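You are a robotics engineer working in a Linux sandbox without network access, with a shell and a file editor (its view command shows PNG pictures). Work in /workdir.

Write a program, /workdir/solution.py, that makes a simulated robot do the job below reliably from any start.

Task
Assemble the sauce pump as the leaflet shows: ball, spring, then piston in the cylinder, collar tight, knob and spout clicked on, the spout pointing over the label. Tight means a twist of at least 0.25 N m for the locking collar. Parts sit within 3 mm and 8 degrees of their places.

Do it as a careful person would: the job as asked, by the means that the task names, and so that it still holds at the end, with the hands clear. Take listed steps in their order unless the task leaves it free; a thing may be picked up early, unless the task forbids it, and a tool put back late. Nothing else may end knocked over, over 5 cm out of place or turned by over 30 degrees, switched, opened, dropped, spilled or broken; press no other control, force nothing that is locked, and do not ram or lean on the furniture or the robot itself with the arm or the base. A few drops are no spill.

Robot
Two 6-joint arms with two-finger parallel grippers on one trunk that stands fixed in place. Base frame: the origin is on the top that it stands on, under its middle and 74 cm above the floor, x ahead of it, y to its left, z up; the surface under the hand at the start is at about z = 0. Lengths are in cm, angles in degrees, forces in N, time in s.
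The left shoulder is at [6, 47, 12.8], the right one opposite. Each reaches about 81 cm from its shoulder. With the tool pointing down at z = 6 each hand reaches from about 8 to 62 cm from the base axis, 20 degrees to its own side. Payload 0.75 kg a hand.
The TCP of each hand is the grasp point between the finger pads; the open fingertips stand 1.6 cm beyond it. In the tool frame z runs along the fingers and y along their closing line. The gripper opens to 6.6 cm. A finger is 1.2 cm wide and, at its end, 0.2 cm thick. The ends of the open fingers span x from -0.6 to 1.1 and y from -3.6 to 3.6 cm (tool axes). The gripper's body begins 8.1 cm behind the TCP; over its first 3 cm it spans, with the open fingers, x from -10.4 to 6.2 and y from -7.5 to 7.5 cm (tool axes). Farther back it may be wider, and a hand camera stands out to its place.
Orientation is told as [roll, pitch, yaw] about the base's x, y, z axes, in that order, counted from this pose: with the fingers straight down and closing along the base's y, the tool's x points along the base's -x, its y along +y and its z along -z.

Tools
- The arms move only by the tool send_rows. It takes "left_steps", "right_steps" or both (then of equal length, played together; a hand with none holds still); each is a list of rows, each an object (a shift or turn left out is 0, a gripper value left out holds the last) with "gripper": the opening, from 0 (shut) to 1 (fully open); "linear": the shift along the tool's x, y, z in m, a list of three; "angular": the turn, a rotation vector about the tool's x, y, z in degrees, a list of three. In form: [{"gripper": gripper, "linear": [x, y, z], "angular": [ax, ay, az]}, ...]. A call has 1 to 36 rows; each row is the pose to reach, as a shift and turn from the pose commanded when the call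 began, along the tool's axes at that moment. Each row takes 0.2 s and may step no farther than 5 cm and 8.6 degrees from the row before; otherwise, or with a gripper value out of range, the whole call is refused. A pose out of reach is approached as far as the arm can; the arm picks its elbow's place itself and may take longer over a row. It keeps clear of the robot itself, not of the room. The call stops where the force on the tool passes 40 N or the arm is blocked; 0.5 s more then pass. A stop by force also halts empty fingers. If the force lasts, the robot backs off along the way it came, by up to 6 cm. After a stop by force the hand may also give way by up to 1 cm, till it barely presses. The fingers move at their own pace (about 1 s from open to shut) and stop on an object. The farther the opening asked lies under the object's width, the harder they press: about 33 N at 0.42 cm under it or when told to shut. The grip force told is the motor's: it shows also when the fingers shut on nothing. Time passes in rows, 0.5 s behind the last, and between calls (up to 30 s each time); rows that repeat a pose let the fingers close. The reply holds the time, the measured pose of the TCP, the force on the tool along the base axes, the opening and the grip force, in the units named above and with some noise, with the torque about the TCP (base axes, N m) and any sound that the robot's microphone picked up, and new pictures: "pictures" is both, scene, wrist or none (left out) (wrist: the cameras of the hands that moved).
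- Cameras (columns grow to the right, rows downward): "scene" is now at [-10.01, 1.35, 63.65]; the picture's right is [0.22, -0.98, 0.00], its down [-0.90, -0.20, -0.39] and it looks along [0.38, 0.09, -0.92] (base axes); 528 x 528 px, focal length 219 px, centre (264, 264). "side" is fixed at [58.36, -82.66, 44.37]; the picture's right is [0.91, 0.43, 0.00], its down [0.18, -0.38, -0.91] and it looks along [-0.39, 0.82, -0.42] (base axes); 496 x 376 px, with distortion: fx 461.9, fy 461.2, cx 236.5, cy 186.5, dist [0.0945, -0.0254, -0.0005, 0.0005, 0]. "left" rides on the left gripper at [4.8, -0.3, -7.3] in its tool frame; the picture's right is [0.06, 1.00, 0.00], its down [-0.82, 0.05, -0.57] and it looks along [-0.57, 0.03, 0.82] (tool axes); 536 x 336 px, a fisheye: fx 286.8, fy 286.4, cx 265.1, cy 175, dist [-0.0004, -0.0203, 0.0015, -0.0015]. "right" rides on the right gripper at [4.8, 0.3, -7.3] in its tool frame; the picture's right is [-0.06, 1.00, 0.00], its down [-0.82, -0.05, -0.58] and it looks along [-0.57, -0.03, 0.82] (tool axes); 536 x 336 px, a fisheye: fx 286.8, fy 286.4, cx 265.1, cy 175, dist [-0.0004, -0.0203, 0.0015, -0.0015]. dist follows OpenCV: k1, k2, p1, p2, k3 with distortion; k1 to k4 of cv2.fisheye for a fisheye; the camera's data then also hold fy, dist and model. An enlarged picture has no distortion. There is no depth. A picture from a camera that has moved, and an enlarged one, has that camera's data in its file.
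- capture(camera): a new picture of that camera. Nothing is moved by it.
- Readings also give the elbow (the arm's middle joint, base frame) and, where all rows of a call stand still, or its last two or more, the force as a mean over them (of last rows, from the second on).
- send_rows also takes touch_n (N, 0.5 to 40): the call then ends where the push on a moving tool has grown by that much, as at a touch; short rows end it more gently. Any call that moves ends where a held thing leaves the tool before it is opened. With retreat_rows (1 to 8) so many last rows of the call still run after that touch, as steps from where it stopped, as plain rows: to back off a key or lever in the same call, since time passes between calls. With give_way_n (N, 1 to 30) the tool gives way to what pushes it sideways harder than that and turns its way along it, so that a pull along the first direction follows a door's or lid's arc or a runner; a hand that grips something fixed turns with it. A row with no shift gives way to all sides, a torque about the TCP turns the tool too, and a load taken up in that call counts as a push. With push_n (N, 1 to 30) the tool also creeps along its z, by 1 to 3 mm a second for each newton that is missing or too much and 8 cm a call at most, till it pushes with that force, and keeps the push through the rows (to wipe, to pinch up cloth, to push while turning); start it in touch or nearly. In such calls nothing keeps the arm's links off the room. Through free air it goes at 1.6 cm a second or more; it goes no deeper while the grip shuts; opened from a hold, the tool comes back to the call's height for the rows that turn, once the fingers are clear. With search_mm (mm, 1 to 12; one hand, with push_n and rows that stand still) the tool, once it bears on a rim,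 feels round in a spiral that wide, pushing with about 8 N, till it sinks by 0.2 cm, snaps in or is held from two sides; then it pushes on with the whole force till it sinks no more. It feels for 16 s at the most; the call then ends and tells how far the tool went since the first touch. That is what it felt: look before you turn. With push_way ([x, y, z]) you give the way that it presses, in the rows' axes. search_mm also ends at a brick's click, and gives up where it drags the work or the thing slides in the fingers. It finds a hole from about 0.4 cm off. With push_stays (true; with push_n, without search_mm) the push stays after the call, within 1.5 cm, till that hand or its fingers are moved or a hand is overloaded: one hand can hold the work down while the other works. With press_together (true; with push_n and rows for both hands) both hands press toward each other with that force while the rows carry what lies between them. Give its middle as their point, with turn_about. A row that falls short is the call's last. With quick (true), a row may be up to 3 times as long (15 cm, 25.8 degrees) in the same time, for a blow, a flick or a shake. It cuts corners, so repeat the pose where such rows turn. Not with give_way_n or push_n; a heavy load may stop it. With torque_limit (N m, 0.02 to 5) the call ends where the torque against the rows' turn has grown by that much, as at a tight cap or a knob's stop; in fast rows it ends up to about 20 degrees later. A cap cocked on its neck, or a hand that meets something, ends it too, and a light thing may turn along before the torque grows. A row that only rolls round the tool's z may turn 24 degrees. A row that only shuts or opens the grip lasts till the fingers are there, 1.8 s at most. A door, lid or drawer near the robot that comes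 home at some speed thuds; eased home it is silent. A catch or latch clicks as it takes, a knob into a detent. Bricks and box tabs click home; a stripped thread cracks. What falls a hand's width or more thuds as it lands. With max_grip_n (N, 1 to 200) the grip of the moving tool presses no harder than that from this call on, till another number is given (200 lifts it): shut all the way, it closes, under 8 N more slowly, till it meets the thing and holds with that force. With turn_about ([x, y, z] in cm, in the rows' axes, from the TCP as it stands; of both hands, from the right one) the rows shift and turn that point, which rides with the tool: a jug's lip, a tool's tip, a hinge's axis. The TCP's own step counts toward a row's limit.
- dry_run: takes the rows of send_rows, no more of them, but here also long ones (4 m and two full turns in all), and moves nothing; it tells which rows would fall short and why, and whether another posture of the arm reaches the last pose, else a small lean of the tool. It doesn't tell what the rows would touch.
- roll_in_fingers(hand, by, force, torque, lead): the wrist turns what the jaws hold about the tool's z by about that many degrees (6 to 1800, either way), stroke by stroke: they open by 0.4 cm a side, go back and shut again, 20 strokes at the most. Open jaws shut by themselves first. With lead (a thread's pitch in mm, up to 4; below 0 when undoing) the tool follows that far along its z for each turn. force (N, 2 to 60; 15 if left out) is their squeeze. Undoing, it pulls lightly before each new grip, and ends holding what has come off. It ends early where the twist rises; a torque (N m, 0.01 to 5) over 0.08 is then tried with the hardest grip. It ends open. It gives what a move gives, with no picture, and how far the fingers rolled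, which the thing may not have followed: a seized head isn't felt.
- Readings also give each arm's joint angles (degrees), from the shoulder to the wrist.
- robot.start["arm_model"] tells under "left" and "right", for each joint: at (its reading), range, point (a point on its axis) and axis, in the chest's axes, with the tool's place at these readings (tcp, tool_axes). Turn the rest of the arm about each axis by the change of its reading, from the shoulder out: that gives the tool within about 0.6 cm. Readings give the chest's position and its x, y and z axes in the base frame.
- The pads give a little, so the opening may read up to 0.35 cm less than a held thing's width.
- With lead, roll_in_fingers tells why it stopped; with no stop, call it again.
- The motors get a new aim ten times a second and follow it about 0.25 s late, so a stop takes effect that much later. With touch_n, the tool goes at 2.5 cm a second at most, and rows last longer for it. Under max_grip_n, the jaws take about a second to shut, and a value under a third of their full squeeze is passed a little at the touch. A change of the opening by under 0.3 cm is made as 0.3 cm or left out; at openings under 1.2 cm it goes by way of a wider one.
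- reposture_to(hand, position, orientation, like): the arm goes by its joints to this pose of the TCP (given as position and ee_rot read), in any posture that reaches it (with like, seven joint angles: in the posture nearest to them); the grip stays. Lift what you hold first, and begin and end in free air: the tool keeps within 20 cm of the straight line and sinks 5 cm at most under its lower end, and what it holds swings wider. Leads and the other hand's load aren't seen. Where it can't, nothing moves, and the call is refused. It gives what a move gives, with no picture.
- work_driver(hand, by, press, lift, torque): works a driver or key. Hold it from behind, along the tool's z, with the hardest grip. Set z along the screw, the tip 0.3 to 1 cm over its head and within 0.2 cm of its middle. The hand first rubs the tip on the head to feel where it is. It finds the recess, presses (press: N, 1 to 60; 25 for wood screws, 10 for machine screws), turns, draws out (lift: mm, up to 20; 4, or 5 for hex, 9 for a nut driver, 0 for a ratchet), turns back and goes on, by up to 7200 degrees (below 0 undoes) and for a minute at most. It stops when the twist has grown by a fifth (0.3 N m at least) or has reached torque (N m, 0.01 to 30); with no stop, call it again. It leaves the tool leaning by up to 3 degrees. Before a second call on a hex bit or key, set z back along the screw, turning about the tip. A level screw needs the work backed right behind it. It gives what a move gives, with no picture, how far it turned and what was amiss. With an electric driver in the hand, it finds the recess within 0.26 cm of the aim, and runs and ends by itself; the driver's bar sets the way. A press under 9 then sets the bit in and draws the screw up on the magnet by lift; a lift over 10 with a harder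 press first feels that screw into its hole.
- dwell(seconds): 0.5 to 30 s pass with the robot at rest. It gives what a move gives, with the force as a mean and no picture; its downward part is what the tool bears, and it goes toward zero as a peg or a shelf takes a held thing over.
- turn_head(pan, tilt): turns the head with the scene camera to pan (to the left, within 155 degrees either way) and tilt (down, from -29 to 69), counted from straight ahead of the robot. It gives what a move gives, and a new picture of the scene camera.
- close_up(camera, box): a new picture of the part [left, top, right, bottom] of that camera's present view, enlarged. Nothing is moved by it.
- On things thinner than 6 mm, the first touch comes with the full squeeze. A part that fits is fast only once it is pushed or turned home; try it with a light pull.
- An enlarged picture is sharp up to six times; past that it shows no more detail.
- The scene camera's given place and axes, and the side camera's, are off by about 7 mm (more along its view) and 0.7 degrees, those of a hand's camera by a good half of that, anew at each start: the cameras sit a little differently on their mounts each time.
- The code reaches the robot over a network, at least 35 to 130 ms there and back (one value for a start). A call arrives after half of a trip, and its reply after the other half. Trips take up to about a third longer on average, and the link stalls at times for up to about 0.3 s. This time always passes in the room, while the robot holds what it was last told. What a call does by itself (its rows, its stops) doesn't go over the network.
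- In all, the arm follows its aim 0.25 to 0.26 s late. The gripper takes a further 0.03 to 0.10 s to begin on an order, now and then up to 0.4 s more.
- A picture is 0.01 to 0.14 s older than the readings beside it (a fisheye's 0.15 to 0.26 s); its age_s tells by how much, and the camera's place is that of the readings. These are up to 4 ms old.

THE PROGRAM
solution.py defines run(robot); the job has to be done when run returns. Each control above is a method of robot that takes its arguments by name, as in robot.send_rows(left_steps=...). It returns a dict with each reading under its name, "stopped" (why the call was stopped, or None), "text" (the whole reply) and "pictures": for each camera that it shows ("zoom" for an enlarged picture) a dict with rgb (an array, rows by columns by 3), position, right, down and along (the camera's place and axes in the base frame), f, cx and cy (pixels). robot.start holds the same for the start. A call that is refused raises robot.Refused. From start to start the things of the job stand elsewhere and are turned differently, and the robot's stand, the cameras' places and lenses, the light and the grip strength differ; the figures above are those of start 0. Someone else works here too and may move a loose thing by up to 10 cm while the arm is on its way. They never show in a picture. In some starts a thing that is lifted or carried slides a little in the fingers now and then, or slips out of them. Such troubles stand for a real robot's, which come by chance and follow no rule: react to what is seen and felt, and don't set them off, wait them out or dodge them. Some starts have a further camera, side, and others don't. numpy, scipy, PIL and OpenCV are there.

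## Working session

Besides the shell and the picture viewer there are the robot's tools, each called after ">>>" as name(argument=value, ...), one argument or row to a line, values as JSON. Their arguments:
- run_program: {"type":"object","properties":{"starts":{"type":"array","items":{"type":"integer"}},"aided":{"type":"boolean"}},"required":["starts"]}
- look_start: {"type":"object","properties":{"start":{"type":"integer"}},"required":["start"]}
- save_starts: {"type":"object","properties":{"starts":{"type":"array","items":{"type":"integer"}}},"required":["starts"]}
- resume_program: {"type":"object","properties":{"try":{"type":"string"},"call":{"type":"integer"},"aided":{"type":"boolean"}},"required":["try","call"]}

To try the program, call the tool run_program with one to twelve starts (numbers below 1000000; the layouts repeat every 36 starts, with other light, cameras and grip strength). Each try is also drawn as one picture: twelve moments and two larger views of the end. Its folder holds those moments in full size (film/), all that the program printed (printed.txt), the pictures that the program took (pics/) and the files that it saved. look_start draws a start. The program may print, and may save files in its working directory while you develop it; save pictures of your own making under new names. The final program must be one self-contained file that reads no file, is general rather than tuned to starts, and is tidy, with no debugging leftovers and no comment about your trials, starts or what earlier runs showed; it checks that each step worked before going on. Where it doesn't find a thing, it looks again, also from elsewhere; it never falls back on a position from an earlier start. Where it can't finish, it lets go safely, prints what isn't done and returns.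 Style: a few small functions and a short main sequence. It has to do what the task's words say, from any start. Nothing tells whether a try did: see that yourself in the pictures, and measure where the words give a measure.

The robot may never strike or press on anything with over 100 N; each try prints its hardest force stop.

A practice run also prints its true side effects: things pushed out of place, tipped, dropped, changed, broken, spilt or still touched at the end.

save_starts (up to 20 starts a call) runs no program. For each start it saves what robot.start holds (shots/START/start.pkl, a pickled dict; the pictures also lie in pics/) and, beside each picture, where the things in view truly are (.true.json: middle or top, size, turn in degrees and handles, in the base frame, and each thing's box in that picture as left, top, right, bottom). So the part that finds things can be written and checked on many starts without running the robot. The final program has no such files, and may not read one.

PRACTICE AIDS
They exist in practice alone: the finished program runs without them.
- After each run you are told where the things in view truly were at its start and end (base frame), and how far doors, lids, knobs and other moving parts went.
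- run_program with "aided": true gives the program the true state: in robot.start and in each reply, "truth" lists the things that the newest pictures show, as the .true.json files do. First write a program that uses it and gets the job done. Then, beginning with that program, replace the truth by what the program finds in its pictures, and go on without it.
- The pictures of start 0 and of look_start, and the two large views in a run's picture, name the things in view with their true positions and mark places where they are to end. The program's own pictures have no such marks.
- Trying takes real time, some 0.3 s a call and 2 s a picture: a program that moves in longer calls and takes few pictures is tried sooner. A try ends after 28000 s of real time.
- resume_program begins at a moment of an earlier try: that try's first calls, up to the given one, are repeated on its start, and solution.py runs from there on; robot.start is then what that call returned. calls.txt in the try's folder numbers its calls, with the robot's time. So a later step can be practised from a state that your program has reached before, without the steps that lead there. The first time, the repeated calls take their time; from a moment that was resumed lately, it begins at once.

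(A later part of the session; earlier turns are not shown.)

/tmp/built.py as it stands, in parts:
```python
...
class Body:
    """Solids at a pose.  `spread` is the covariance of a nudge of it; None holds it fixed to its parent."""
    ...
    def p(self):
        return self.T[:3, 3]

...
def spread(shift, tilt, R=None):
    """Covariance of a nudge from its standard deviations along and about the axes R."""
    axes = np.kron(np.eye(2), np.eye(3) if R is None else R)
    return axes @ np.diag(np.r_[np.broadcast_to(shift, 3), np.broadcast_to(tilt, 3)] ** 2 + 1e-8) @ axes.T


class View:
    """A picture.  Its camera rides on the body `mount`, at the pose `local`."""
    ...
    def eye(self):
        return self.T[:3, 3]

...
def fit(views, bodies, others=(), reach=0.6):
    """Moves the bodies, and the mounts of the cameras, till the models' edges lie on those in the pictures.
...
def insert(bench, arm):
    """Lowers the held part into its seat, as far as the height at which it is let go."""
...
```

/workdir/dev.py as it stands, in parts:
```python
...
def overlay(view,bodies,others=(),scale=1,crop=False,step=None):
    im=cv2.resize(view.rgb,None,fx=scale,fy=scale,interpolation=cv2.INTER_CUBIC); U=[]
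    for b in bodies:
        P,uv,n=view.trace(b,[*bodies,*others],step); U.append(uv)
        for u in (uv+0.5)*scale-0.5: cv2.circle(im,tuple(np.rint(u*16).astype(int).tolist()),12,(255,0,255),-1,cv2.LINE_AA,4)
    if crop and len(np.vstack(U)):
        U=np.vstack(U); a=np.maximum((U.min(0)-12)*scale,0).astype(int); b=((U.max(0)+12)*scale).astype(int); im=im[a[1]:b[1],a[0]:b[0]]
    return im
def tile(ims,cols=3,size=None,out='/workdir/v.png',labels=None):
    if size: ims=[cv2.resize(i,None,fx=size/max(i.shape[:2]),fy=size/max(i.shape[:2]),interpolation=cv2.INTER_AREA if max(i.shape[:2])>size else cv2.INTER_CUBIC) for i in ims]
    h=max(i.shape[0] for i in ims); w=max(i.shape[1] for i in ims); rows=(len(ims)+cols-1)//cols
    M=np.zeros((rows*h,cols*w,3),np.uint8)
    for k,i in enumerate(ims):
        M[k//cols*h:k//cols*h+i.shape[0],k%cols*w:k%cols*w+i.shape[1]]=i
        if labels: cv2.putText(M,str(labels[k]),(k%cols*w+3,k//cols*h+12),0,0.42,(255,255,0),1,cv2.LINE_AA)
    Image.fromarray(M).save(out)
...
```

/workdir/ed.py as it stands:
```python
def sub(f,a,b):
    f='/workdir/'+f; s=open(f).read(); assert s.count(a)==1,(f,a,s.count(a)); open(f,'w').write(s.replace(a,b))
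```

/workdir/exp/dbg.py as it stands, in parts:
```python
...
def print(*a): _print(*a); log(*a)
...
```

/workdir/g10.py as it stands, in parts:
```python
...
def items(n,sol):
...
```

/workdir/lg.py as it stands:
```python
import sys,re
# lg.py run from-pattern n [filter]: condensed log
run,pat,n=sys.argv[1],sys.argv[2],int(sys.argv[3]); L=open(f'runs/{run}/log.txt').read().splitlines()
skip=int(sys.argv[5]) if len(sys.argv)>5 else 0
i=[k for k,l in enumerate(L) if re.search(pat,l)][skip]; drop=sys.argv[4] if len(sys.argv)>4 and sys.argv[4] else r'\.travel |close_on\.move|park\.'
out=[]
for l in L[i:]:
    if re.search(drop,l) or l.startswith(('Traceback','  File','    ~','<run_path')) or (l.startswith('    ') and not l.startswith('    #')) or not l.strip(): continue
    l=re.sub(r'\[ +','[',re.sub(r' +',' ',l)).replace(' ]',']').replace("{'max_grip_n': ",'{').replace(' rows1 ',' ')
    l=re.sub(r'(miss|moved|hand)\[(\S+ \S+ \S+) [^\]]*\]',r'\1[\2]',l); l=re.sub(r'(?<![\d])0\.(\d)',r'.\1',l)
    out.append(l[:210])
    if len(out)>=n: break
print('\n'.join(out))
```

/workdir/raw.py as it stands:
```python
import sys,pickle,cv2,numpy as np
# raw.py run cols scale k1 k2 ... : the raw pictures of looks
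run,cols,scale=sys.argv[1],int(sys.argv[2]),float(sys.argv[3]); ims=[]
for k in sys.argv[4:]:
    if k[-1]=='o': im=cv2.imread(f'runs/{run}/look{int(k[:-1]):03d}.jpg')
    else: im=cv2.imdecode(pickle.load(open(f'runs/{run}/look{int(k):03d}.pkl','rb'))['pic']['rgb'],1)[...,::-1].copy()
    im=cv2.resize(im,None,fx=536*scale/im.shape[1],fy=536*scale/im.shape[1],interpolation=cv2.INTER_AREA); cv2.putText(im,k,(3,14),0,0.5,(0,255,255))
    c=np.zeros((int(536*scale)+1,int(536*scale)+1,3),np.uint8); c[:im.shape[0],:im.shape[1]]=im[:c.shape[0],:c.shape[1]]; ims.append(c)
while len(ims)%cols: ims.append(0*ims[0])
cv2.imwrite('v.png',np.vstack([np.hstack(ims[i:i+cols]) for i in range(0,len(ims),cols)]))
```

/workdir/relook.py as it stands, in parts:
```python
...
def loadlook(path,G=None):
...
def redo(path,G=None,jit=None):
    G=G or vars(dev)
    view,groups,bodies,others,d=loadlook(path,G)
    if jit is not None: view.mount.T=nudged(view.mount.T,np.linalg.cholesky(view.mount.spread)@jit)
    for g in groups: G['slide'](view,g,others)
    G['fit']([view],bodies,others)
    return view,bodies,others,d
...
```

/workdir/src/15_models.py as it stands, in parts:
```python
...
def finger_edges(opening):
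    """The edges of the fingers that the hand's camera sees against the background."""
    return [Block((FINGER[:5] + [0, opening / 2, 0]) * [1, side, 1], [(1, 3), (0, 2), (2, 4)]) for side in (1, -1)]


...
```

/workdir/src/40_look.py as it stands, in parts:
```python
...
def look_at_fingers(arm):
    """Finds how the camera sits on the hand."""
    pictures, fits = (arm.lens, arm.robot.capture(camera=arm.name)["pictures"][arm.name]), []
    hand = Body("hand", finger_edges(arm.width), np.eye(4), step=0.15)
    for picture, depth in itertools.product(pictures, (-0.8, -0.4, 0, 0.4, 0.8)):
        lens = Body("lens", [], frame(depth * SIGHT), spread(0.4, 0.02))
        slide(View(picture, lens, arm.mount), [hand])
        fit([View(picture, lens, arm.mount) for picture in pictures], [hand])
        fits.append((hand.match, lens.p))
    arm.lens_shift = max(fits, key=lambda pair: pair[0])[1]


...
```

```bash
cd /workdir; python3 - <<'E'
from ed import sub
sub('src/40_look.py','(-0.8, -0.4, 0, 0.4, 0.8)):','np.arange(-1.2, 1.3, 0.4)):')
E
cat > /tmp/j6.py <<'E'
import sys,time
sys.path.insert(0,'/workdir')
from relook import *
S=pickle.load(open('/tmp/shifts.pkl','rb'))
for s in (9,11,1,8):
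  for f in sorted(glob.glob(f'runs/034_start{s}/look*.pkl'))[6:60:1 if s in(9,11) else 2]:
    view,groups,bodies,others,d=loadlook(f); sh,mount=S[s,d['arm']]
    w=d['pre']['hands'][d['arm']][1]
    loc=view.local.copy(); loc[:3,3]=mount[:3,3]+sh
    v=View(view.picture,Body('l',[],np.eye(4)),loc)
    fs=[Body('f',[e],np.eye(4),spread([0.02,0.2,0.02],0.02),step=0.1) for e in finger_edges(w)]
    try: fit([v],fs,reach=0.3)
    except Exception as e: continue
    load=[n for n,t in d['pre']['things'].items() if t[2]==d['arm']]
    if min(b.seen for b in fs)>25 and min(b.match for b in fs)>0.45 and(load or s==9): print(s,f[-7:-4],d['arm'][0],w,load,'centre %.2f dwidth %.2f'%((fs[0].p[1]+fs[1].p[1])/2,fs[0].p[1]-fs[1].p[1]),[round(b.match,2) for b in fs])
E
OMP_NUM_THREADS=1 python3 /tmp/j6.py
```

```text
9 008 l 2.61 [] centre 0.00 dwidth -0.02 [0.92, 0.69]
9 009 l 2.61 [] centre 0.02 dwidth -0.02 [0.91, 0.65]
9 010 l 0.15 ['jar'] centre 0.00 dwidth 0.02 [0.75, 0.48]
9 011 l 0.15 ['jar'] centre -0.01 dwidth 0.02 [0.81, 0.54]
9 013 l 0.15 ['jar'] centre -0.01 dwidth 0.02 [0.81, 0.48]
9 014 l 0.15 ['jar'] centre -0.01 dwidth 0.02 [0.77, 0.48]
9 015 l 0.15 ['jar'] centre -0.01 dwidth 0.01 [0.82, 0.5]
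9 016 l 0.15 ['jar'] centre -0.00 dwidth 0.02 [0.8, 0.47]
9 017 l 0.15 ['jar'] centre 0.01 dwidth 0.01 [0.75, 0.5]
9 018 l 0.15 ['jar'] centre 0.00 dwidth 0.00 [0.78, 0.5]
9 019 l 0.15 ['jar'] centre 0.02 dwidth 0.01 [0.77, 0.48]
9 020 l 0.15 ['jar'] centre 0.01 dwidth 0.01 [0.75, 0.48]
9 021 l 0.15 ['jar'] centre -0.01 dwidth 0.01 [0.79, 0.51]
11 010 r 0.14 ['jar'] centre 0.02 dwidth 0.02 [0.53, 0.71]
11 011 r 0.14 ['jar'] centre 0.02 dwidth 0.02 [0.55, 0.8]
11 012 r 0.14 ['jar'] centre 0.02 dwidth 0.01 [0.55, 0.73]
11 013 r 0.14 ['jar'] centre 0.01 dwidth 0.02 [0.55, 0.8]
11 014 r 0.14 ['jar'] centre 0.01 dwidth 0.01 [0.59, 0.7]
11 015 r 0.14 ['jar'] centre 0.00 dwidth 0.02 [0.56, 0.81]
11 016 r 0.14 ['jar'] centre 0.01 dwidth 0.02 [0.59, 0.72]
11 017 r 0.14 ['jar'] centre 0.00 dwidth 0.02 [0.5, 0.81]
11 018 r 0.14 ['jar'] centre 0.03 dwidth 0.05 [0.51, 0.71]
11 019 r 0.14 ['jar'] centre 0.01 dwidth 0.05 [0.5, 0.8]
11 020 r 0.14 ['jar'] centre 0.03 dwidth 0.04 [0.54, 0.64]
11 021 r 0.14 ['jar'] centre 0.03 dwidth 0.04 [0.55, 0.7]
1 010 r 0.14 ['jar'] centre 0.04 dwidth 0.11 [0.56, 0.79]
1 016 l 3.7 ['lid'] centre -0.00 dwidth 0.02 [0.61, 0.72]
1 018 l 3.7 ['lid'] centre 0.01 dwidth 0.02 [0.63, 0.71]
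1 022 r 3.43 ['cylinder'] centre 0.01 dwidth -0.02 [0.72, 0.71]
1 028 r 1.45 ['ball'] centre 0.01 dwidth -0.00 [0.71, 0.68]
1 032 r 1.98 ['spring'] centre -0.00 dwidth -0.02 [0.83, 0.86]
1 034 r 1.98 ['spring'] centre 0.02 dwidth -0.02 [0.88, 0.82]
1 036 r 1.98 ['spring'] centre 0.01 dwidth -0.03 [0.83, 0.81]
1 040 r 1.98 ['spring'] centre 0.01 dwidth -0.02 [0.83, 0.8]
1 044 r 0.85 ['piston'] centre 0.01 dwidth -0.00 [0.82, 0.8]
1 050 l 4.88 ['collar'] centre 0.01 dwidth -0.02 [0.57, 0.72]
1 058 l 3.84 ['knob'] centre 0.01 dwidth -0.03 [0.63, 0.71]
8 010 r 0.13 ['jar'] centre 0.00 dwidth 0.04 [0.6, 0.74]
8 016 l 3.71 ['lid'] centre -0.03 dwidth 0.01 [0.73, 0.66]
8 020 r 3.44 ['cylinder'] centre 0.03 dwidth -0.01 [0.78, 0.8]
8 026 r 1.45 ['ball'] centre 0.00 dwidth -0.02 [0.67, 0.64]
8 032 r 1.97 ['spring'] centre 0.01 dwidth -0.02 [0.79, 0.8]
8 034 r 1.97 ['spring'] centre -0.00 dwidth -0.01 [0.75, 0.78]
8 038 r 0.85 ['piston'] centre 0.00 dwidth -0.00 [0.82, 0.83]
8 044 l 4.81 ['collar'] centre -0.00 dwidth 0.01 [0.58, 0.68]
8 052 l 3.83 ['knob'] centre 0.03 dwidth 0.00 [0.71, 0.66]
```

```bash
cd /workdir; cat > /tmp/j2.py <<'E'
import sys
sys.path.insert(0,'/workdir')
from relook import *
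ims=[]
for run,k in (('9',10),('9',11),('11',10),('11',11)):
    view,bodies,others,d=redo(f'runs/034_start{run}/look{k:03d}.pkl')
    view.rgb=np.clip((view.rgb/255.)**0.6*255,0,255).astype(np.uint8)
    ims.append(overlay(view,bodies,others,scale=1.5)[:380])
    print(run,[(b.name,round(b.match,2),b.seen) for b in bodies])
tile(ims,2)
E
python3 /tmp/j2.py;  python3 lg.py 034_start11 'pick jar' 28
```

```text
9 [('stand', 0.4, 71), ('jar', 0.6, 149)]
9 [('jar', 0.54, 136), ('stand', 0.5, 41)]
11 [('stand', 0.91, 33), ('jar', 0.58, 38)]
11 [('jar', 0.6, 35), ('stand', 0.0, 0)]
 pick jar right seat cost 3.3 w.3 lean 10 [68. 52. 45. -2. 75. 20.]
 #47 r grip {200} moved[-.09 -.05 0.] z18.97 F[5.0, 8.7, 3.3] Mz-.03 w2.6
 look8 #52 close_on r ok hand[-.16 -.04 -.45] jar:.66/106[1.49 .11 -0.]t0/0
 look9 #54 close_on r ok hand[-.02 -.06 -.06] jar:.78/66[1.53 .08 0.]t1/0
 #60 r grip {200} moved[-.09 -.02 -.1] z8.51 F[1.9, 2.7, 8.6] Mz.02 w.14
 #61 r lift.move rows3 miss[-.02 .01 -.2] p[28.94 5.96 11.31] F[-.2, -.9, -7.7] w.14
 look10 #65 insert r ok hand[-.05 -.36 -.2] stand:.94/33[1.06 -.53 -.03]t0/0 jar:.62/38[.79 -.14 -.12]t2/1
 #66 r insert.move rows5 miss[.13 -.05 -.41] p[37.39 -7.07 19.3] F[-10.8, -14.2, -8.5] w.14
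 #67 r insert.lower miss[.12 .04 -.02] p[37.38 -6.99 18.92] F[13.2, 16.8, 4.0] w.14
 #68 r insert.lower miss[-.01 -.05 -.03] p[37.24 -7.07 18.54] F[14.2, 16.2, 3.7] w.14
 #69 r insert.lower miss[.02 .07 .13] p[37.28 -6.95 18.33] F[12.8, 14.3, 4.1] w.14
 #70 r insert.lower miss[-.09 .07 -.04] p[37.17 -6.95 18.02] F[13.3, 14.6, 1.9] w.14
 look11 #71 insert r ok hand[-.04 -.06 -.03] jar:.57/38[.96 -.06 .02]t1/2
 #72 r insert.move miss[-.02 0. .11] p[37.22 -7.02 17.78] F[-7.5, -7.8, -2.4] w.14
 #73 r insert.lower miss[.03 .06 -.07] p[37.28 -6.96 17.36] F[2.4, 2.9, 4.9] w.14
 #74 r insert.lower miss[-.03 .06 -.14] p[37.21 -6.96 16.87] F[13.5, 16.1, 3.5] w.14
 #75 r insert.lower miss[-.06 .03 .37] p[37.19 -6.99 16.89] F[12.8, 15.9, 4.3] w.14
 #76 r insert.lower miss[-.12 .1 .29] p[37.13 -6.92 16.83] F[2.4, 5.2, 8.8] w.14
 #77 r insert.lower miss[-.08 .13 .33] p[37.16 -6.89 16.81] F[-10.0, -9.9, .6] w.14
 #78 r insert.lower miss[-.02 .14 .25] p[37.22 -6.88 16.72] F[.5, 6.4, 14.3] w.14
Trouble: the jar does not go in.
 #79 l grip {200} moved[-.41 .01 0.] z25.91 F[.4, -.4, -.5] Mz.02 w6.6
 #80 l let_go.move rows4 miss[.29 .07 -.25] p[28.72 57.62 30.64] F[-6.9, -2.4, -8.6] w6.6
 #81 l lift.move rows3 miss[.11 -.01 -.02] p[28.83 57.61 33.62] F[-7.1, -3.4, -11.1] w6.6
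 #82 r grip {200} moved[-.02 .01 -.08] z16.64 F[-.5, 4.3, 10.9] Mz-.02 w.14
 #83 r lift.move rows3 miss[.23 -.21 -1.12] p[37.43 -7.08 18.52] F[-12.4, -14.4, -7.1] w.14
 survey # 96 leaflet:.77 rack:.79 lid:.79[1.4 -.8 -0.] stand:.65[1.1 -.5 -0.] knob:.76[1.8 -.5 -0.] collar:.73[1.6 -.6 -0.] cylinder:.47[1.9 -.8 -0.] spring:.62[1.6 -.8 -.1] piston:.54[1.4 -.6 -0.] ball:.52[1.6
 look12 #101 insert r ok hand[-.02 -.3 -.17] stand:.88/35[1.05 -.4 -.03]t0/0 jar:.65/36[.81 -.22 -.29]t1/6
```

View /workdir/v.png

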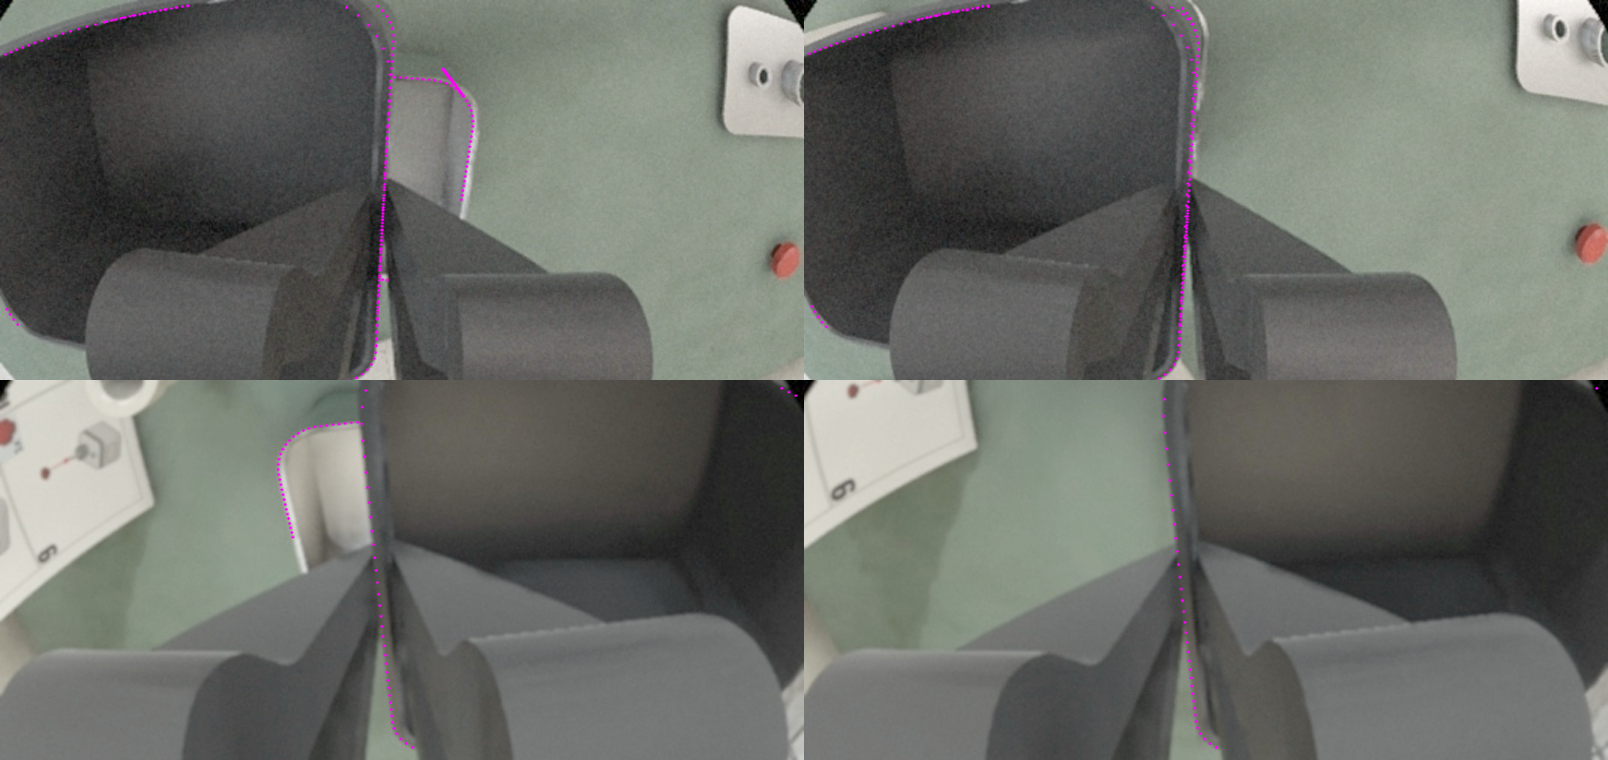

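```bash
cd /workdir; python3 lg.py 034_start1 'pick lid' 22; echo; python3 lg.py 034_start7 'pick lid' 62 'lower|\.travel |close_on\.move|park\.|let_go|lift|grip|survey'; echo;  python3 lg.py 034_start10 'pick lid' 30 'lower|\.move|\.travel |close_on\.move|park\.|let_go|lift|grip|survey'
```

```text
 pick lid left seat cost 4.2 w3.74 lean 20 [-69. -14. 147. -23. 36. 60.]
 #106 l grip {200} moved[-.14 .09 .56] z25.95 F[2.5, 1.8, 2.5] Mz.02 w5.8
 look13 #115 close_on l ok hand[.06 .1 -.23] lid:.77/245[.28 -.35 -.03]t0/0
 look14 #117 close_on l ok hand[.02 -.14 .11] lid:.80/218[.4 -.45 -.04]t0/0
 #124 l grip {200} moved[.02 .01 -.01] z2.90 F[5.2, -8.7, -.1] Mz-.12 w3.7
 #125 l lift.move rows3 miss[0. .14 -.31] p[8.46 26.72 5.59] F[-.9, -2.6, -12.3] w3.7
 look15 #131 insert l ok hand[-.02 .04 .14] jar:.68/35[.32 -.55 -.01]t0/0 stand:.88/25[.24 -.55 -.06]t0/0 lid:.76/176[.15 -.35 .56]t0/0
 #132 l insert.move rows2 miss[-.03 .18 -.32] p[29.42 -3.37 14.99] F[-14.1, 21.2, -9.5] w3.7
 #133 l insert.move miss[.05 .05 -.07] p[29.5 -3.5 14.73] F[-3.5, 5.4, -1.0] w3.7
 #134 l insert.lower miss[.16 -.13 -.19] p[29.61 -3.68 14.19] F[15.8, -23.6, 2.3] w3.7
 #135 l insert.lower miss[.09 .01 -.07] p[29.54 -3.54 13.77] F[16.0, -23.7, 1.5] w3.7
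 look16 #136 insert l ok hand[.09 -.22 -.06] lid:.77/173[.31 -.46 .48]t1/0 jar:.74/15[.18 -.55 -.01]t0/0 stand:.95/16[.1 -.52 -.06]t0/0
 #137 l insert.move miss[.06 .1 .04] p[29.38 -3.46 13.42] F[13.2, -20.4, .6] w3.7
 #138 l insert.move miss[-.17 .09 .12] p[29.15 -3.47 13.51] F[-7.4, 12.8, -3.9] w3.7
 #139 l insert.move miss[.04 .12 -.01] p[29.36 -3.44 13.38] F[-13.5, 20.5, -7.6] w3.7
 #140 l insert.lower miss[.18 -.04 -.02] p[29.5 -3.6 13.01] F[2.0, -2.4, 4.4] w3.7
 #141 l insert.lower miss[.16 -.04 .35] p[29.48 -3.6 13.01] F[-2.3, 8.2, 2.2] w3.7
 #142 l insert.lower miss[.11 .04 .08] p[29.43 -3.52 12.73] F[6.4, -.8, 8.9] w3.73
 #143 l insert.lower miss[.1 .04 .34] p[29.42 -3.52 12.72] F[3.9, -.2, 11.6] w3.7
Trouble: the lid does not go in.
 #144 r grip {200} moved[-.37 .1 .05] z25.57 F[3.1, -1.2, -.1] Mz-.01 w2.62
 #145 r let_go.move rows4 miss[.06 -.27 -.06] p[26.81 -58.51 30.5] F[-8.5, 3.0, -9.4] w2.62

 pick lid left seat cost 2.8 w3.74 lean 11 [-45. 13. 119. 13. 54. 62.]
 look12 #103 close_on l ok hand[.08 .05 -.14] lid:.75/209[.57 -.36 .01]t1/0
 look13 #106 close_on l ok hand[.1 .1 -.03] lid:.82/190[.64 -.35 .02]t1/0
 look14 #118 insert l ok hand[.01 .12 .67] jar:.81/37[.39 -.25 .01]t0/0 lid:.83/156[.18 -.08 .83]t0/1
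 #119 l insert.move rows4 miss[-.01 -.06 -.55] p[19.27 -2.26 15.26] F[8.5, -25.3, 2.4] w3.72
 #120 l insert.move miss[.02 -.06 .04] p[19.29 -2.26 14.87] F[9.0, -24.3, 2.4] w3.72
 look15 #125 insert l ok hand[.02 -0. .03] lid:.88/156[.3 -.14 .64]t0/1
 #126 l insert.move miss[-.03 -.11 .04] p[19.24 -2.31 13.48] F[6.9, -22.5, .9] w3.72
 #127 l insert.move miss[-.05 -.05 -.22] p[19.23 -2.24 13.22] F[7.2, -23.7, 1.3] w3.72
 #128 l insert.move miss[.09 .04 -.14] p[19.36 -2.15 13.3] F[-.2, -3.4, -8.8] w3.72
Trouble: the lid does not go in.
 look16 #158 insert l ok hand[.15 .1 .15] jar:.73/37[.2 -.22 .01]t0/0 lid:.84/154[.39 -.07 .67]t0/1
 #159 l insert.move rows4 miss[.07 -.11 -.31] p[19.22 -2.41 14.93] F[8.8, -24.1, 1.6] w3.72
 look17 #164 insert l ok hand[.01 -0. .01] lid:.85/154[.46 -.04 .57]t0/0
 #165 l insert.move miss[-.04 -.03 .15] p[19.12 -2.32 13.46] F[.5, -.6, 2.6] w3.72
 #166 l insert.move miss[-.01 -.02 .01] p[19.15 -2.32 13.32] F[.9, -2.1, 2.1] w3.72
Trouble: the lid does not go in.
 look18 #193 insert l ok hand[.05 .07 .1] jar:.71/35[.24 -.21 .01]t0/0 lid:.83/153[.47 -.01 .66]t4/4
 #194 l insert.move rows4 miss[-.04 -.12 -.11] p[18.99 -2.49 15.19] F[-7.2, 22.2, -8.8] w3.72
 #195 l insert.move miss[.04 -.02 -.37] p[19.07 -2.4 14.44] F[7.3, -24.4, .9] w3.72
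 look19 #199 insert l ok hand[.02 -.04 .02] lid:.84/154[.53 -.09 .6]t0/1
 #200 l insert.move miss[.01 -.06 .07] p[19.04 -2.45 13.48] F[5.8, -21.0, 1.6] w3.72
Trouble: the lid does not go in.
 look20 #229 insert l ok hand[-.14 -.04 -.13] jar:.71/41[.35 -.17 .01]t0/0 lid:.81/153[.21 -.06 .52]t1/0
 #230 l insert.move rows3 miss[0. -.16 -.21] p[19.09 -2.55 15.01] F[5.8, -16.6, -2.2] w3.72
 #231 l insert.move miss[.04 -.03 -.02] p[19.12 -2.42 14.69] F[8.5, -24.4, 1.8] w3.72
 look21 #235 insert l ok hand[.03 -.01 -.01] lid:.84/156[.27 -.09 .43]t1/1
 #236 l insert.move miss[-.06 .06 .3] p[19.03 -2.37 13.63] F[-5.1, 18.7, -7.2] w3.72
 #237 l insert.move miss[-.09 -.01 -.04] p[19.01 -2.44 13.29] F[-6.3, 20.4, -7.4] w3.72
 #238 l insert.move miss[-.06 -.04 -.11] p[19.04 -2.47 13.21] F[-4.1, 11.5, -4.3] w3.72
 look22 #248 inspect l ok hand[.12 0. -.07] lid:.86/272[.42 -.04 .28]t0/0 jar:.86/7[.27 -.15 .02]t0/0 stand:.91/61[.49 -.12 -.03]t0/0
 inspect lid [-.07 .11 0.] -177.2 lid[20.4, -3.2, 10.9]y62.0t0
== put_in_lid True call 248 pics 56 clock 369.5 cpu 39 lid[20.4, -3.2, 10.9]y62.0t0
 pick cylinder right seat cost 2.6 w3.6 lean 10 [66. -2. 116. 8. 61. -60.]
 look23 #257 close_on r ok hand[-.23 -.03 -.15] cylinder:.81/343[.13 .19 -.01]t0/0
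 look24 #259 close_on r ok hand[-.13 .04 -.04] cylinder:.81/343[.17 .17 -.01]t0/0
 look25 #268 insert r ok hand[-.14 -.09 -.26] lid:.78/160[.4 -.09 .04]t0/0 jar:.75/10[.23 -.13 .02]t0/0 stand:.73/28[.46 -.06 -.03]t0/0 cylinder:.70/348[.23 .04 .06]t0/1
 #269 r insert.move rows4 miss[.26 -.07 -.07] p[19.38 -2.41 25.91] F[-6.9, -19.1, -10.9] w3.47
 #270 r insert.move miss[.05 .17 0.] p[19.17 -2.17 25.48] F[7.4, 19.3, 8.2] w3.47
 look26 #274 insert r ok hand[-.15 .03 -.33] cylinder:.72/348[.28 .08 -.05]t0/1 lid:.87/114[.45 -.06 .06]t0/0 jar:.93/7[.32 -.11 .03]t0/0
 #275 r insert.move miss[.11 -.06 -.31] p[19.27 -2.36 23.76] F[2.4, 5.6, 6.1] w3.47
 #276 r insert.move miss[-.05 -.14 .01] p[19.11 -2.45 24.08] F[-5.0, -16.3, -9.7] w3.47
 #277 r insert.move miss[-.09 .04 .18] p[19.07 -2.26 24.25] F[-2.7, -11.0, -5.1] w3.47
 look27 #309 inspect r ok hand[-.11 .04 -.03] cylinder:.66/185[.39 .01 -.11]t1/0 lid:.85/66[.38 -.01 .06]t0/0
 inspect cylinder [-.03 -.01 0.] -47.0 cylinder[18.8, -2.4, 8.2]y68.0t0
== put_in_cylinder True call 309 pics 61 clock 443.6 cpu 42 cylinder[18.8, -2.4, 8.2]y68.0t0
 pick ball right seat cost 5.5 w1.6 lean 1 [40. 13. 116. -2. 53. 39.]
 look28 #314 close_on r ok hand[.01 .03 .06] ball:.71/68[.51 -.08 .03]t1/0 rack:.92/87
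 look29 #317 close_on r ok hand[-.04 -.02 -.04] ball:.75/68[.38 .04 .03]t1/0
 look30 #327 insert r FAIL hand[-.09 .08 -.06] cylinder:.69/221[.4 0. .07]t0/0 lid:.76/93[.38 -.01 .06]t0/0 ball:.32/54[.2 .23 -.08]t25/27
Trouble: the ball or the cylinder is not to be seen.
 look31 #350 insert r ok hand[-.07 -.07 -.22] cylinder:.67/222[.3 .12 .06]t0/0 lid:.73/94[.27 .23 .07]t0/0 ball:.81/60[.23 .2 -.05]t25/27
 look32 #354 insert r ok hand[-.1 .12 .02] ball:.84/62[.25 .2 .1]t25/27 cylinder:.69/87[.4 .05 .04]t0/0 lid:.96/17[.36 .15 .05]t0/0
 #355 r insert.move miss[.09 -.04 .11] p[19.44 -2.71 16.84] F[.6, 2.5, 5.9] w1.46
 #356 r insert.move miss[-.03 -.09 -.34] p[19.31 -2.75 16.39] F[7.3, 16.1, 1.7] w1.46
 #357 r insert.move miss[-.05 -.2 -.24] p[19.3 -2.87 16.49] F[.8, -.4, -8.0] w1.46
 look33 #364 look_into r ok hand[-.05 .15 .06] cylinder:.68/173[.49 -.01 .04]t0/0
 look_into ball True [-.36 .05 24.7] [126, 48, 90]
== put_in_ball True call 364 pics 75 clock 525.0 cpu 50 ball[18.9, -2.4, 4.0]y6.0t43
 pick spring right seat cost 3.2 w2.0 lean 10 [47. 36. 79. -12. 67. 95.]
 look34 #367 close_on r ok hand[-.05 -.08 -.09] spring:.59/123[.64 -.23 -.14]t0/0
 look35 #369 close_on r ok hand[.01 -.09 -.07] spring:.59/126[.5 -.1 -.14]t0/0

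 pick lid left table cost 18.3 w3.74 lean 0 [-25. 8. 124. 1. 47. -21.]
 look16 #161 close_on l ok hand[-.19 -.11 -.25] lid:.85/191[-.37 .01 -.04]t0/0
 look17 #163 close_on l ok hand[-.02 -.02 -0.] lid:.81/191[-.34 .05 -.05]t0/0
 look18 #174 set_down l ok hand[-.03 -.05 -.08] lid:.83/137[-.66 -.08 .5]t0/0
 #178 l press {'push_n': 1} moved[-.06 .08 .02] z3.23 F[.5, -1.2, -.1] Mz-.04 w3.7
 pick lid right seat cost 2.3 w3.74 lean 10 [69. 59. 44. 1. 66. -8.]
 look19 #191 close_on r ok hand[.17 .04 -.59] lid:.78/191[-.66 .31 -.04]t0/0
 look20 #194 close_on r ok hand[.1 .02 -.09] lid:.79/188[-.53 .26 -.03]t0/0
 look21 #207 insert r ok hand[.1 -.13 -.07] jar:.49/25[-1.34 .73 0.]t0/0 stand:.91/8[-1.26 .6 -.05]t0/0 lid:.79/147[-.85 .18 -.04]t4/3
 look22 #213 insert r ok hand[.06 -.02 .01] lid:.76/153[-.93 .15 .01]t0/1 stand:.85/19[-1.23 .57 -.05]t0/0
 look23 #225 inspect r ok hand[.18 .02 .1] lid:.80/285[-.97 .08 .07]t3/3 jar:.57/6[-1.27 .56 0.]t0/0 stand:.57/127[-1.19 .52 -.05]t0/0
 look24 #228 inspect r ok hand[.15 .05 -.01] lid:.82/227[-.97 .07 .14]t3/3
 inspect lid [.07 .01 .42] -178.5 lid[14.9, -28.9, 11.2]y-134.0t3
Trouble: the lid does not sit right.
 pick lid right seat cost 4.0 w3.74 lean 3 [57. -17. 125. 2. 70. -6.]
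 look25 #251 close_on r ok hand[.08 -.1 -.03] lid:.70/194[-.98 .11 .06]t4/3
 look26 #254 close_on r ok hand[.05 -.04 -.02] lid:.75/157[-.94 .11 .07]t4/3
 look27 #262 insert r ok hand[.15 -.04 .03] jar:.92/34[-1.45 .6 0.]t0/0 lid:.77/135[-.69 .27 .1]t2/2
 look28 #270 insert r ok hand[.05 -.05 -.03] lid:.73/144[-.87 .24 .17]t0/0
 look29 #279 inspect r ok hand[-.07 .04 -.08] lid:.82/274[-1.19 .34 -0.]t4/3 jar:.43/55[-1.44 .62 .01]t0/0 stand:.65/95[-1.32 .51 -.05]t0/0
 look30 #281 inspect r ok hand[-.03 -.04 .05] lid:.76/270[-1.17 .38 .18]t4/3 jar:.42/37[-1.36 .65 .01]t0/0 stand:.64/56[-1.25 .54 -.05]t0/0
 inspect lid [-.22 .47 .45] -176.4 lid[14.5, -29.0, 11.2]y-131.0t3
Trouble: the lid does not sit right.
 pick lid right seat cost 4.0 w3.74 lean 14 [47. -18. 127. 14. 71. -97.]
 look31 #304 close_on r ok hand[.08 .08 .03] lid:.81/230[-1.23 .31 .18]t3/3 jar:.76/11[-1.36 .62 .01]t0/0
 look32 #307 close_on r ok hand[.08 -.02 -.06] lid:.80/211[-1.12 .3 .08]t3/3
 look33 #317 insert r ok hand[.33 .26 .22] jar:.81/24[-1.7 .56 -.01]t0/0 stand:.54/45[-1.48 .46 -.06]t0/0 lid:.76/162[-1.06 .55 .48]t0/1
 look34 #323 insert r ok hand[.14 -.02 -.01] lid:.73/162[-1.05 .45 .28]t0/1
Trouble: the lid does not go in.
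 look35 #349 insert r ok hand[.17 .22 .21] jar:.75/25[-1.8 .6 -.03]t0/0 stand:.49/44[-1.68 .43 -.07]t0/0 lid:.77/162[-1.05 .48 .49]t1/0
```

```bash
cd /workdir; python3 raw.py 034_start7 2 1.4 14o 22o; cp v.png v0.png; python3 raw.py 034_start10 2 1.4 21o 29o; python3 -c "
import cv2,numpy as np
a=cv2.imread('v0.png');b=cv2.imread('v.png');cv2.imwrite('v.png',np.vstack([a[:620],b[:620]]))"
```

```text
(no output)
```

View /workdir/v.png

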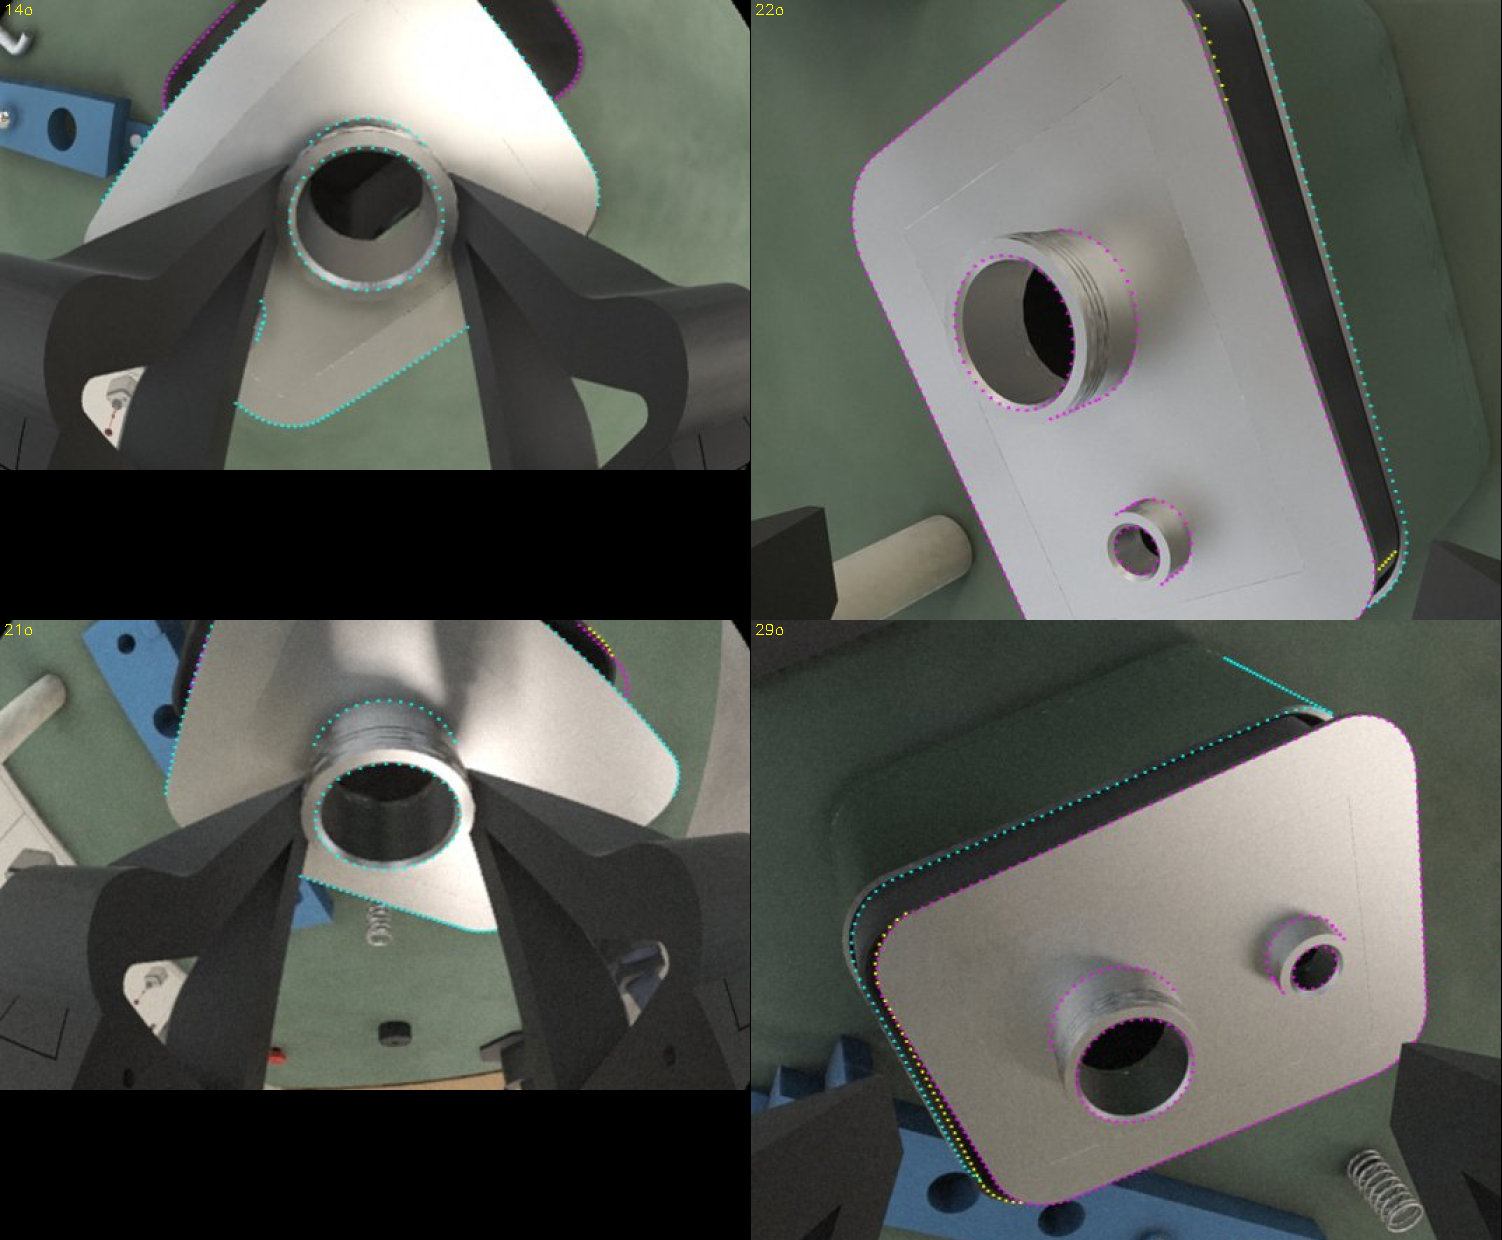

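```bash
cd /workdir; for r in 0 2 7; do echo "-- $r"; grep -n -B7 -A2 "! .*held thing left" runs/034_start$r/log.txt | sed 's/  */ /g' | cut -c1-190; done; grep -l "held thing left" runs/*/log.txt runs/*/printed.txt 2>/dev/null
```

```text
-- 0
133- #115 l park.travel rows8 miss[ 0. 0.11 0.05 0.35 0.46 -0.23] p[28.27 57.13 25.54] F[8.6, 2.7, 6.0] w6.59
134- #116 r park.travel rows14 miss[-0.02 0.17 0. 0.47 -0.02 -0.29] p[ 37.8 -38.47 25.47] F[13.0, 3.4, 4.2] w0.12
135- #117 r park.travel rows14 miss[-0.05 -0.08 -0.02 0.72 -0.15 0.18] p[ 31.01 -54.02 25.13] F[10.6, -2.2, 4.6] w0.12
136- #118 r park.travel rows5 miss[-0.16 -0.21 0.04 0.33 -0.16 -0.27] p[ 26.93 -57.78 25.03] F[10.0, -3.2, 3.3] w0.12
137- survey # 126 leaflet:0.73 rack:0.84 lid:0.76[ 0.4 -0.7 -0. ] stand:0.66[-0.8 -0.9 -0.1] knob:0.71[-0.2 -0.8 -0. ] collar:0.74[ 0.2 -1. -0. ] cylinder:0.69[-0.9 -0.4 -0. ] spring:0.69[-0
138- #127 r travel.travel rows14 miss[ 0.04 -0.23 -0.22 -0.42 0.38 -0.55] p[ 36.34 -45.26 23.92] F[-9.9, -1.6, -7.1] w0.12
139- #128 r travel.travel rows14 miss[ 0.04 -0.09 -0.26 -0.97 0.13 0.25] p[ 37.16 -26.57 22.83] F[-10.2, -6.0, -7.1] w0.16
140: ! 129 send_rows {'stopped': 'stopped in row 5 (right hand): the held thing left the tool'}
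141- #129 r travel.travel rows5 miss[ 0.08 0.11 -0.04 -0.2 -0.21 0.15] p[ 34.78 -19.41 22.63] F[4.2, 2.7, 4.5] w0.0
142-Traceback (most recent call last):
-- 2
270- #261 l close_on.move rows1 miss[-0.01 0.06 -0.07 -0.15 0.13 0.11] p[33.91 18.69 3.76] F[1.8, -0.2, 5.0] w5.8
271- #262 l close_on.move rows1 miss[-0.03 0.04 -0. -0. -0.21 0.13] p[33.85 18.59 3.34] F[1.6, -0.5, 4.5] w5.8
272- #263 l close_on.move rows1 miss[-0. -0.02 -0.07 0.23 -0. -0.13] p[33.85 18.49 2.98] F[-6.9, 8.0, 2.0] w5.8
273- #264 l grip {'max_grip_n': 200} moved[-0.02 -0.12 0.02 -0.26 0.17 0. ] z2.99 F[-8.9, 8.7, 2.5] Mz0.01 w3.68
274- #265 l lift.move rows3 miss[-0.1 0.21 -0.53 0.74 0.18 0.11] p[33.73 18.57 5.46] F[0.9, -0.4, -9.7] w3.68
275- #266 l travel.travel rows14 miss[ 0.01 0.08 -0.26 0.72 -0.26 -0.16] p[31.9 9.56 14.14] F[1.7, -1.2, -9.3] w3.68
276- #267 l travel.travel rows14 miss[-0. 0.07 1.25 -0.71 -1.35 0.3 ] p[27.67 2.74 19.31] F[-3.5, 12.6, 2.1] w3.7
277: ! 268 send_rows {'stopped': 'stopped in row 1 (left hand): the held thing left the tool'}
278- #268 l travel.travel rows1 miss[ 0.09 -0.16 -0.84 0.41 0.2 -0.25] p[27.85 2.32 14.67] F[2.4, -5.6, 2.6] w0.0
279-Traceback (most recent call last):
-- 7
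444- #413 r close_on.move rows1 miss[-0.09 -0.03 -0.18 -0.08 0.05 0.04] p[ 41.61 -21.36 10.12] F[-10.9, -7.4, -2.6] w3.37
445- look40 #414 close_on r ok hand[ 0.01 0.03 -0.09 -0.06 -0.06 0.03] piston:0.84/211[0.2 0.12 0.02]t0/0
446- #415 r close_on.move rows1 miss[-0. 0.09 0.16 0.04 0.17 -0.01] p[ 41.83 -21.09 9.28] F[1.5, 0.9, 6.3] w3.37
447- #416 r close_on.move rows1 miss[ 0.06 0.05 -0.04 -0.05 -0.11 0.02] p[ 42.01 -21.06 8.29] F[2.6, 1.3, 4.7] w3.37
448- #417 r close_on.move rows1 miss[-0.03 0.02 -0.01 -0. -0.2 -0. ] p[ 42. -21.05 7.83] F[2.7, 1.6, 6.1] w3.37
449- #418 r close_on.move rows1 miss[0.02 0. 0.01 0.18 0.03 0.03] p[ 42.09 -21.04 7.55] F[0.4, 1.6, 4.9] w3.37
450- #419 r grip {'max_grip_n': 200} moved[-0.03 -0.04 -0.32 -0.22 0.33 -0. ] z7.23 F[-3.9, -1.5, 1.1] Mz-0.01 w0.87
451: ! 420 send_rows {'stopped': 'stopped in row 2 (right hand): the held thing left the tool'}
452- #420 r lift.move rows2 miss[-0.11 -0.21 -0.14 -0.35 0.4 0.23] p[ 41.95 -21.29 10.09] F[-1.5, -1.8, -1.3] w0.0
453-Traceback (most recent call last):
runs/034_start0/log.txt
runs/034_start2/log.txt
runs/034_start7/log.txt
runs/034_start0/printed.txt
runs/034_start2/printed.txt
runs/034_start7/printed.txt
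```

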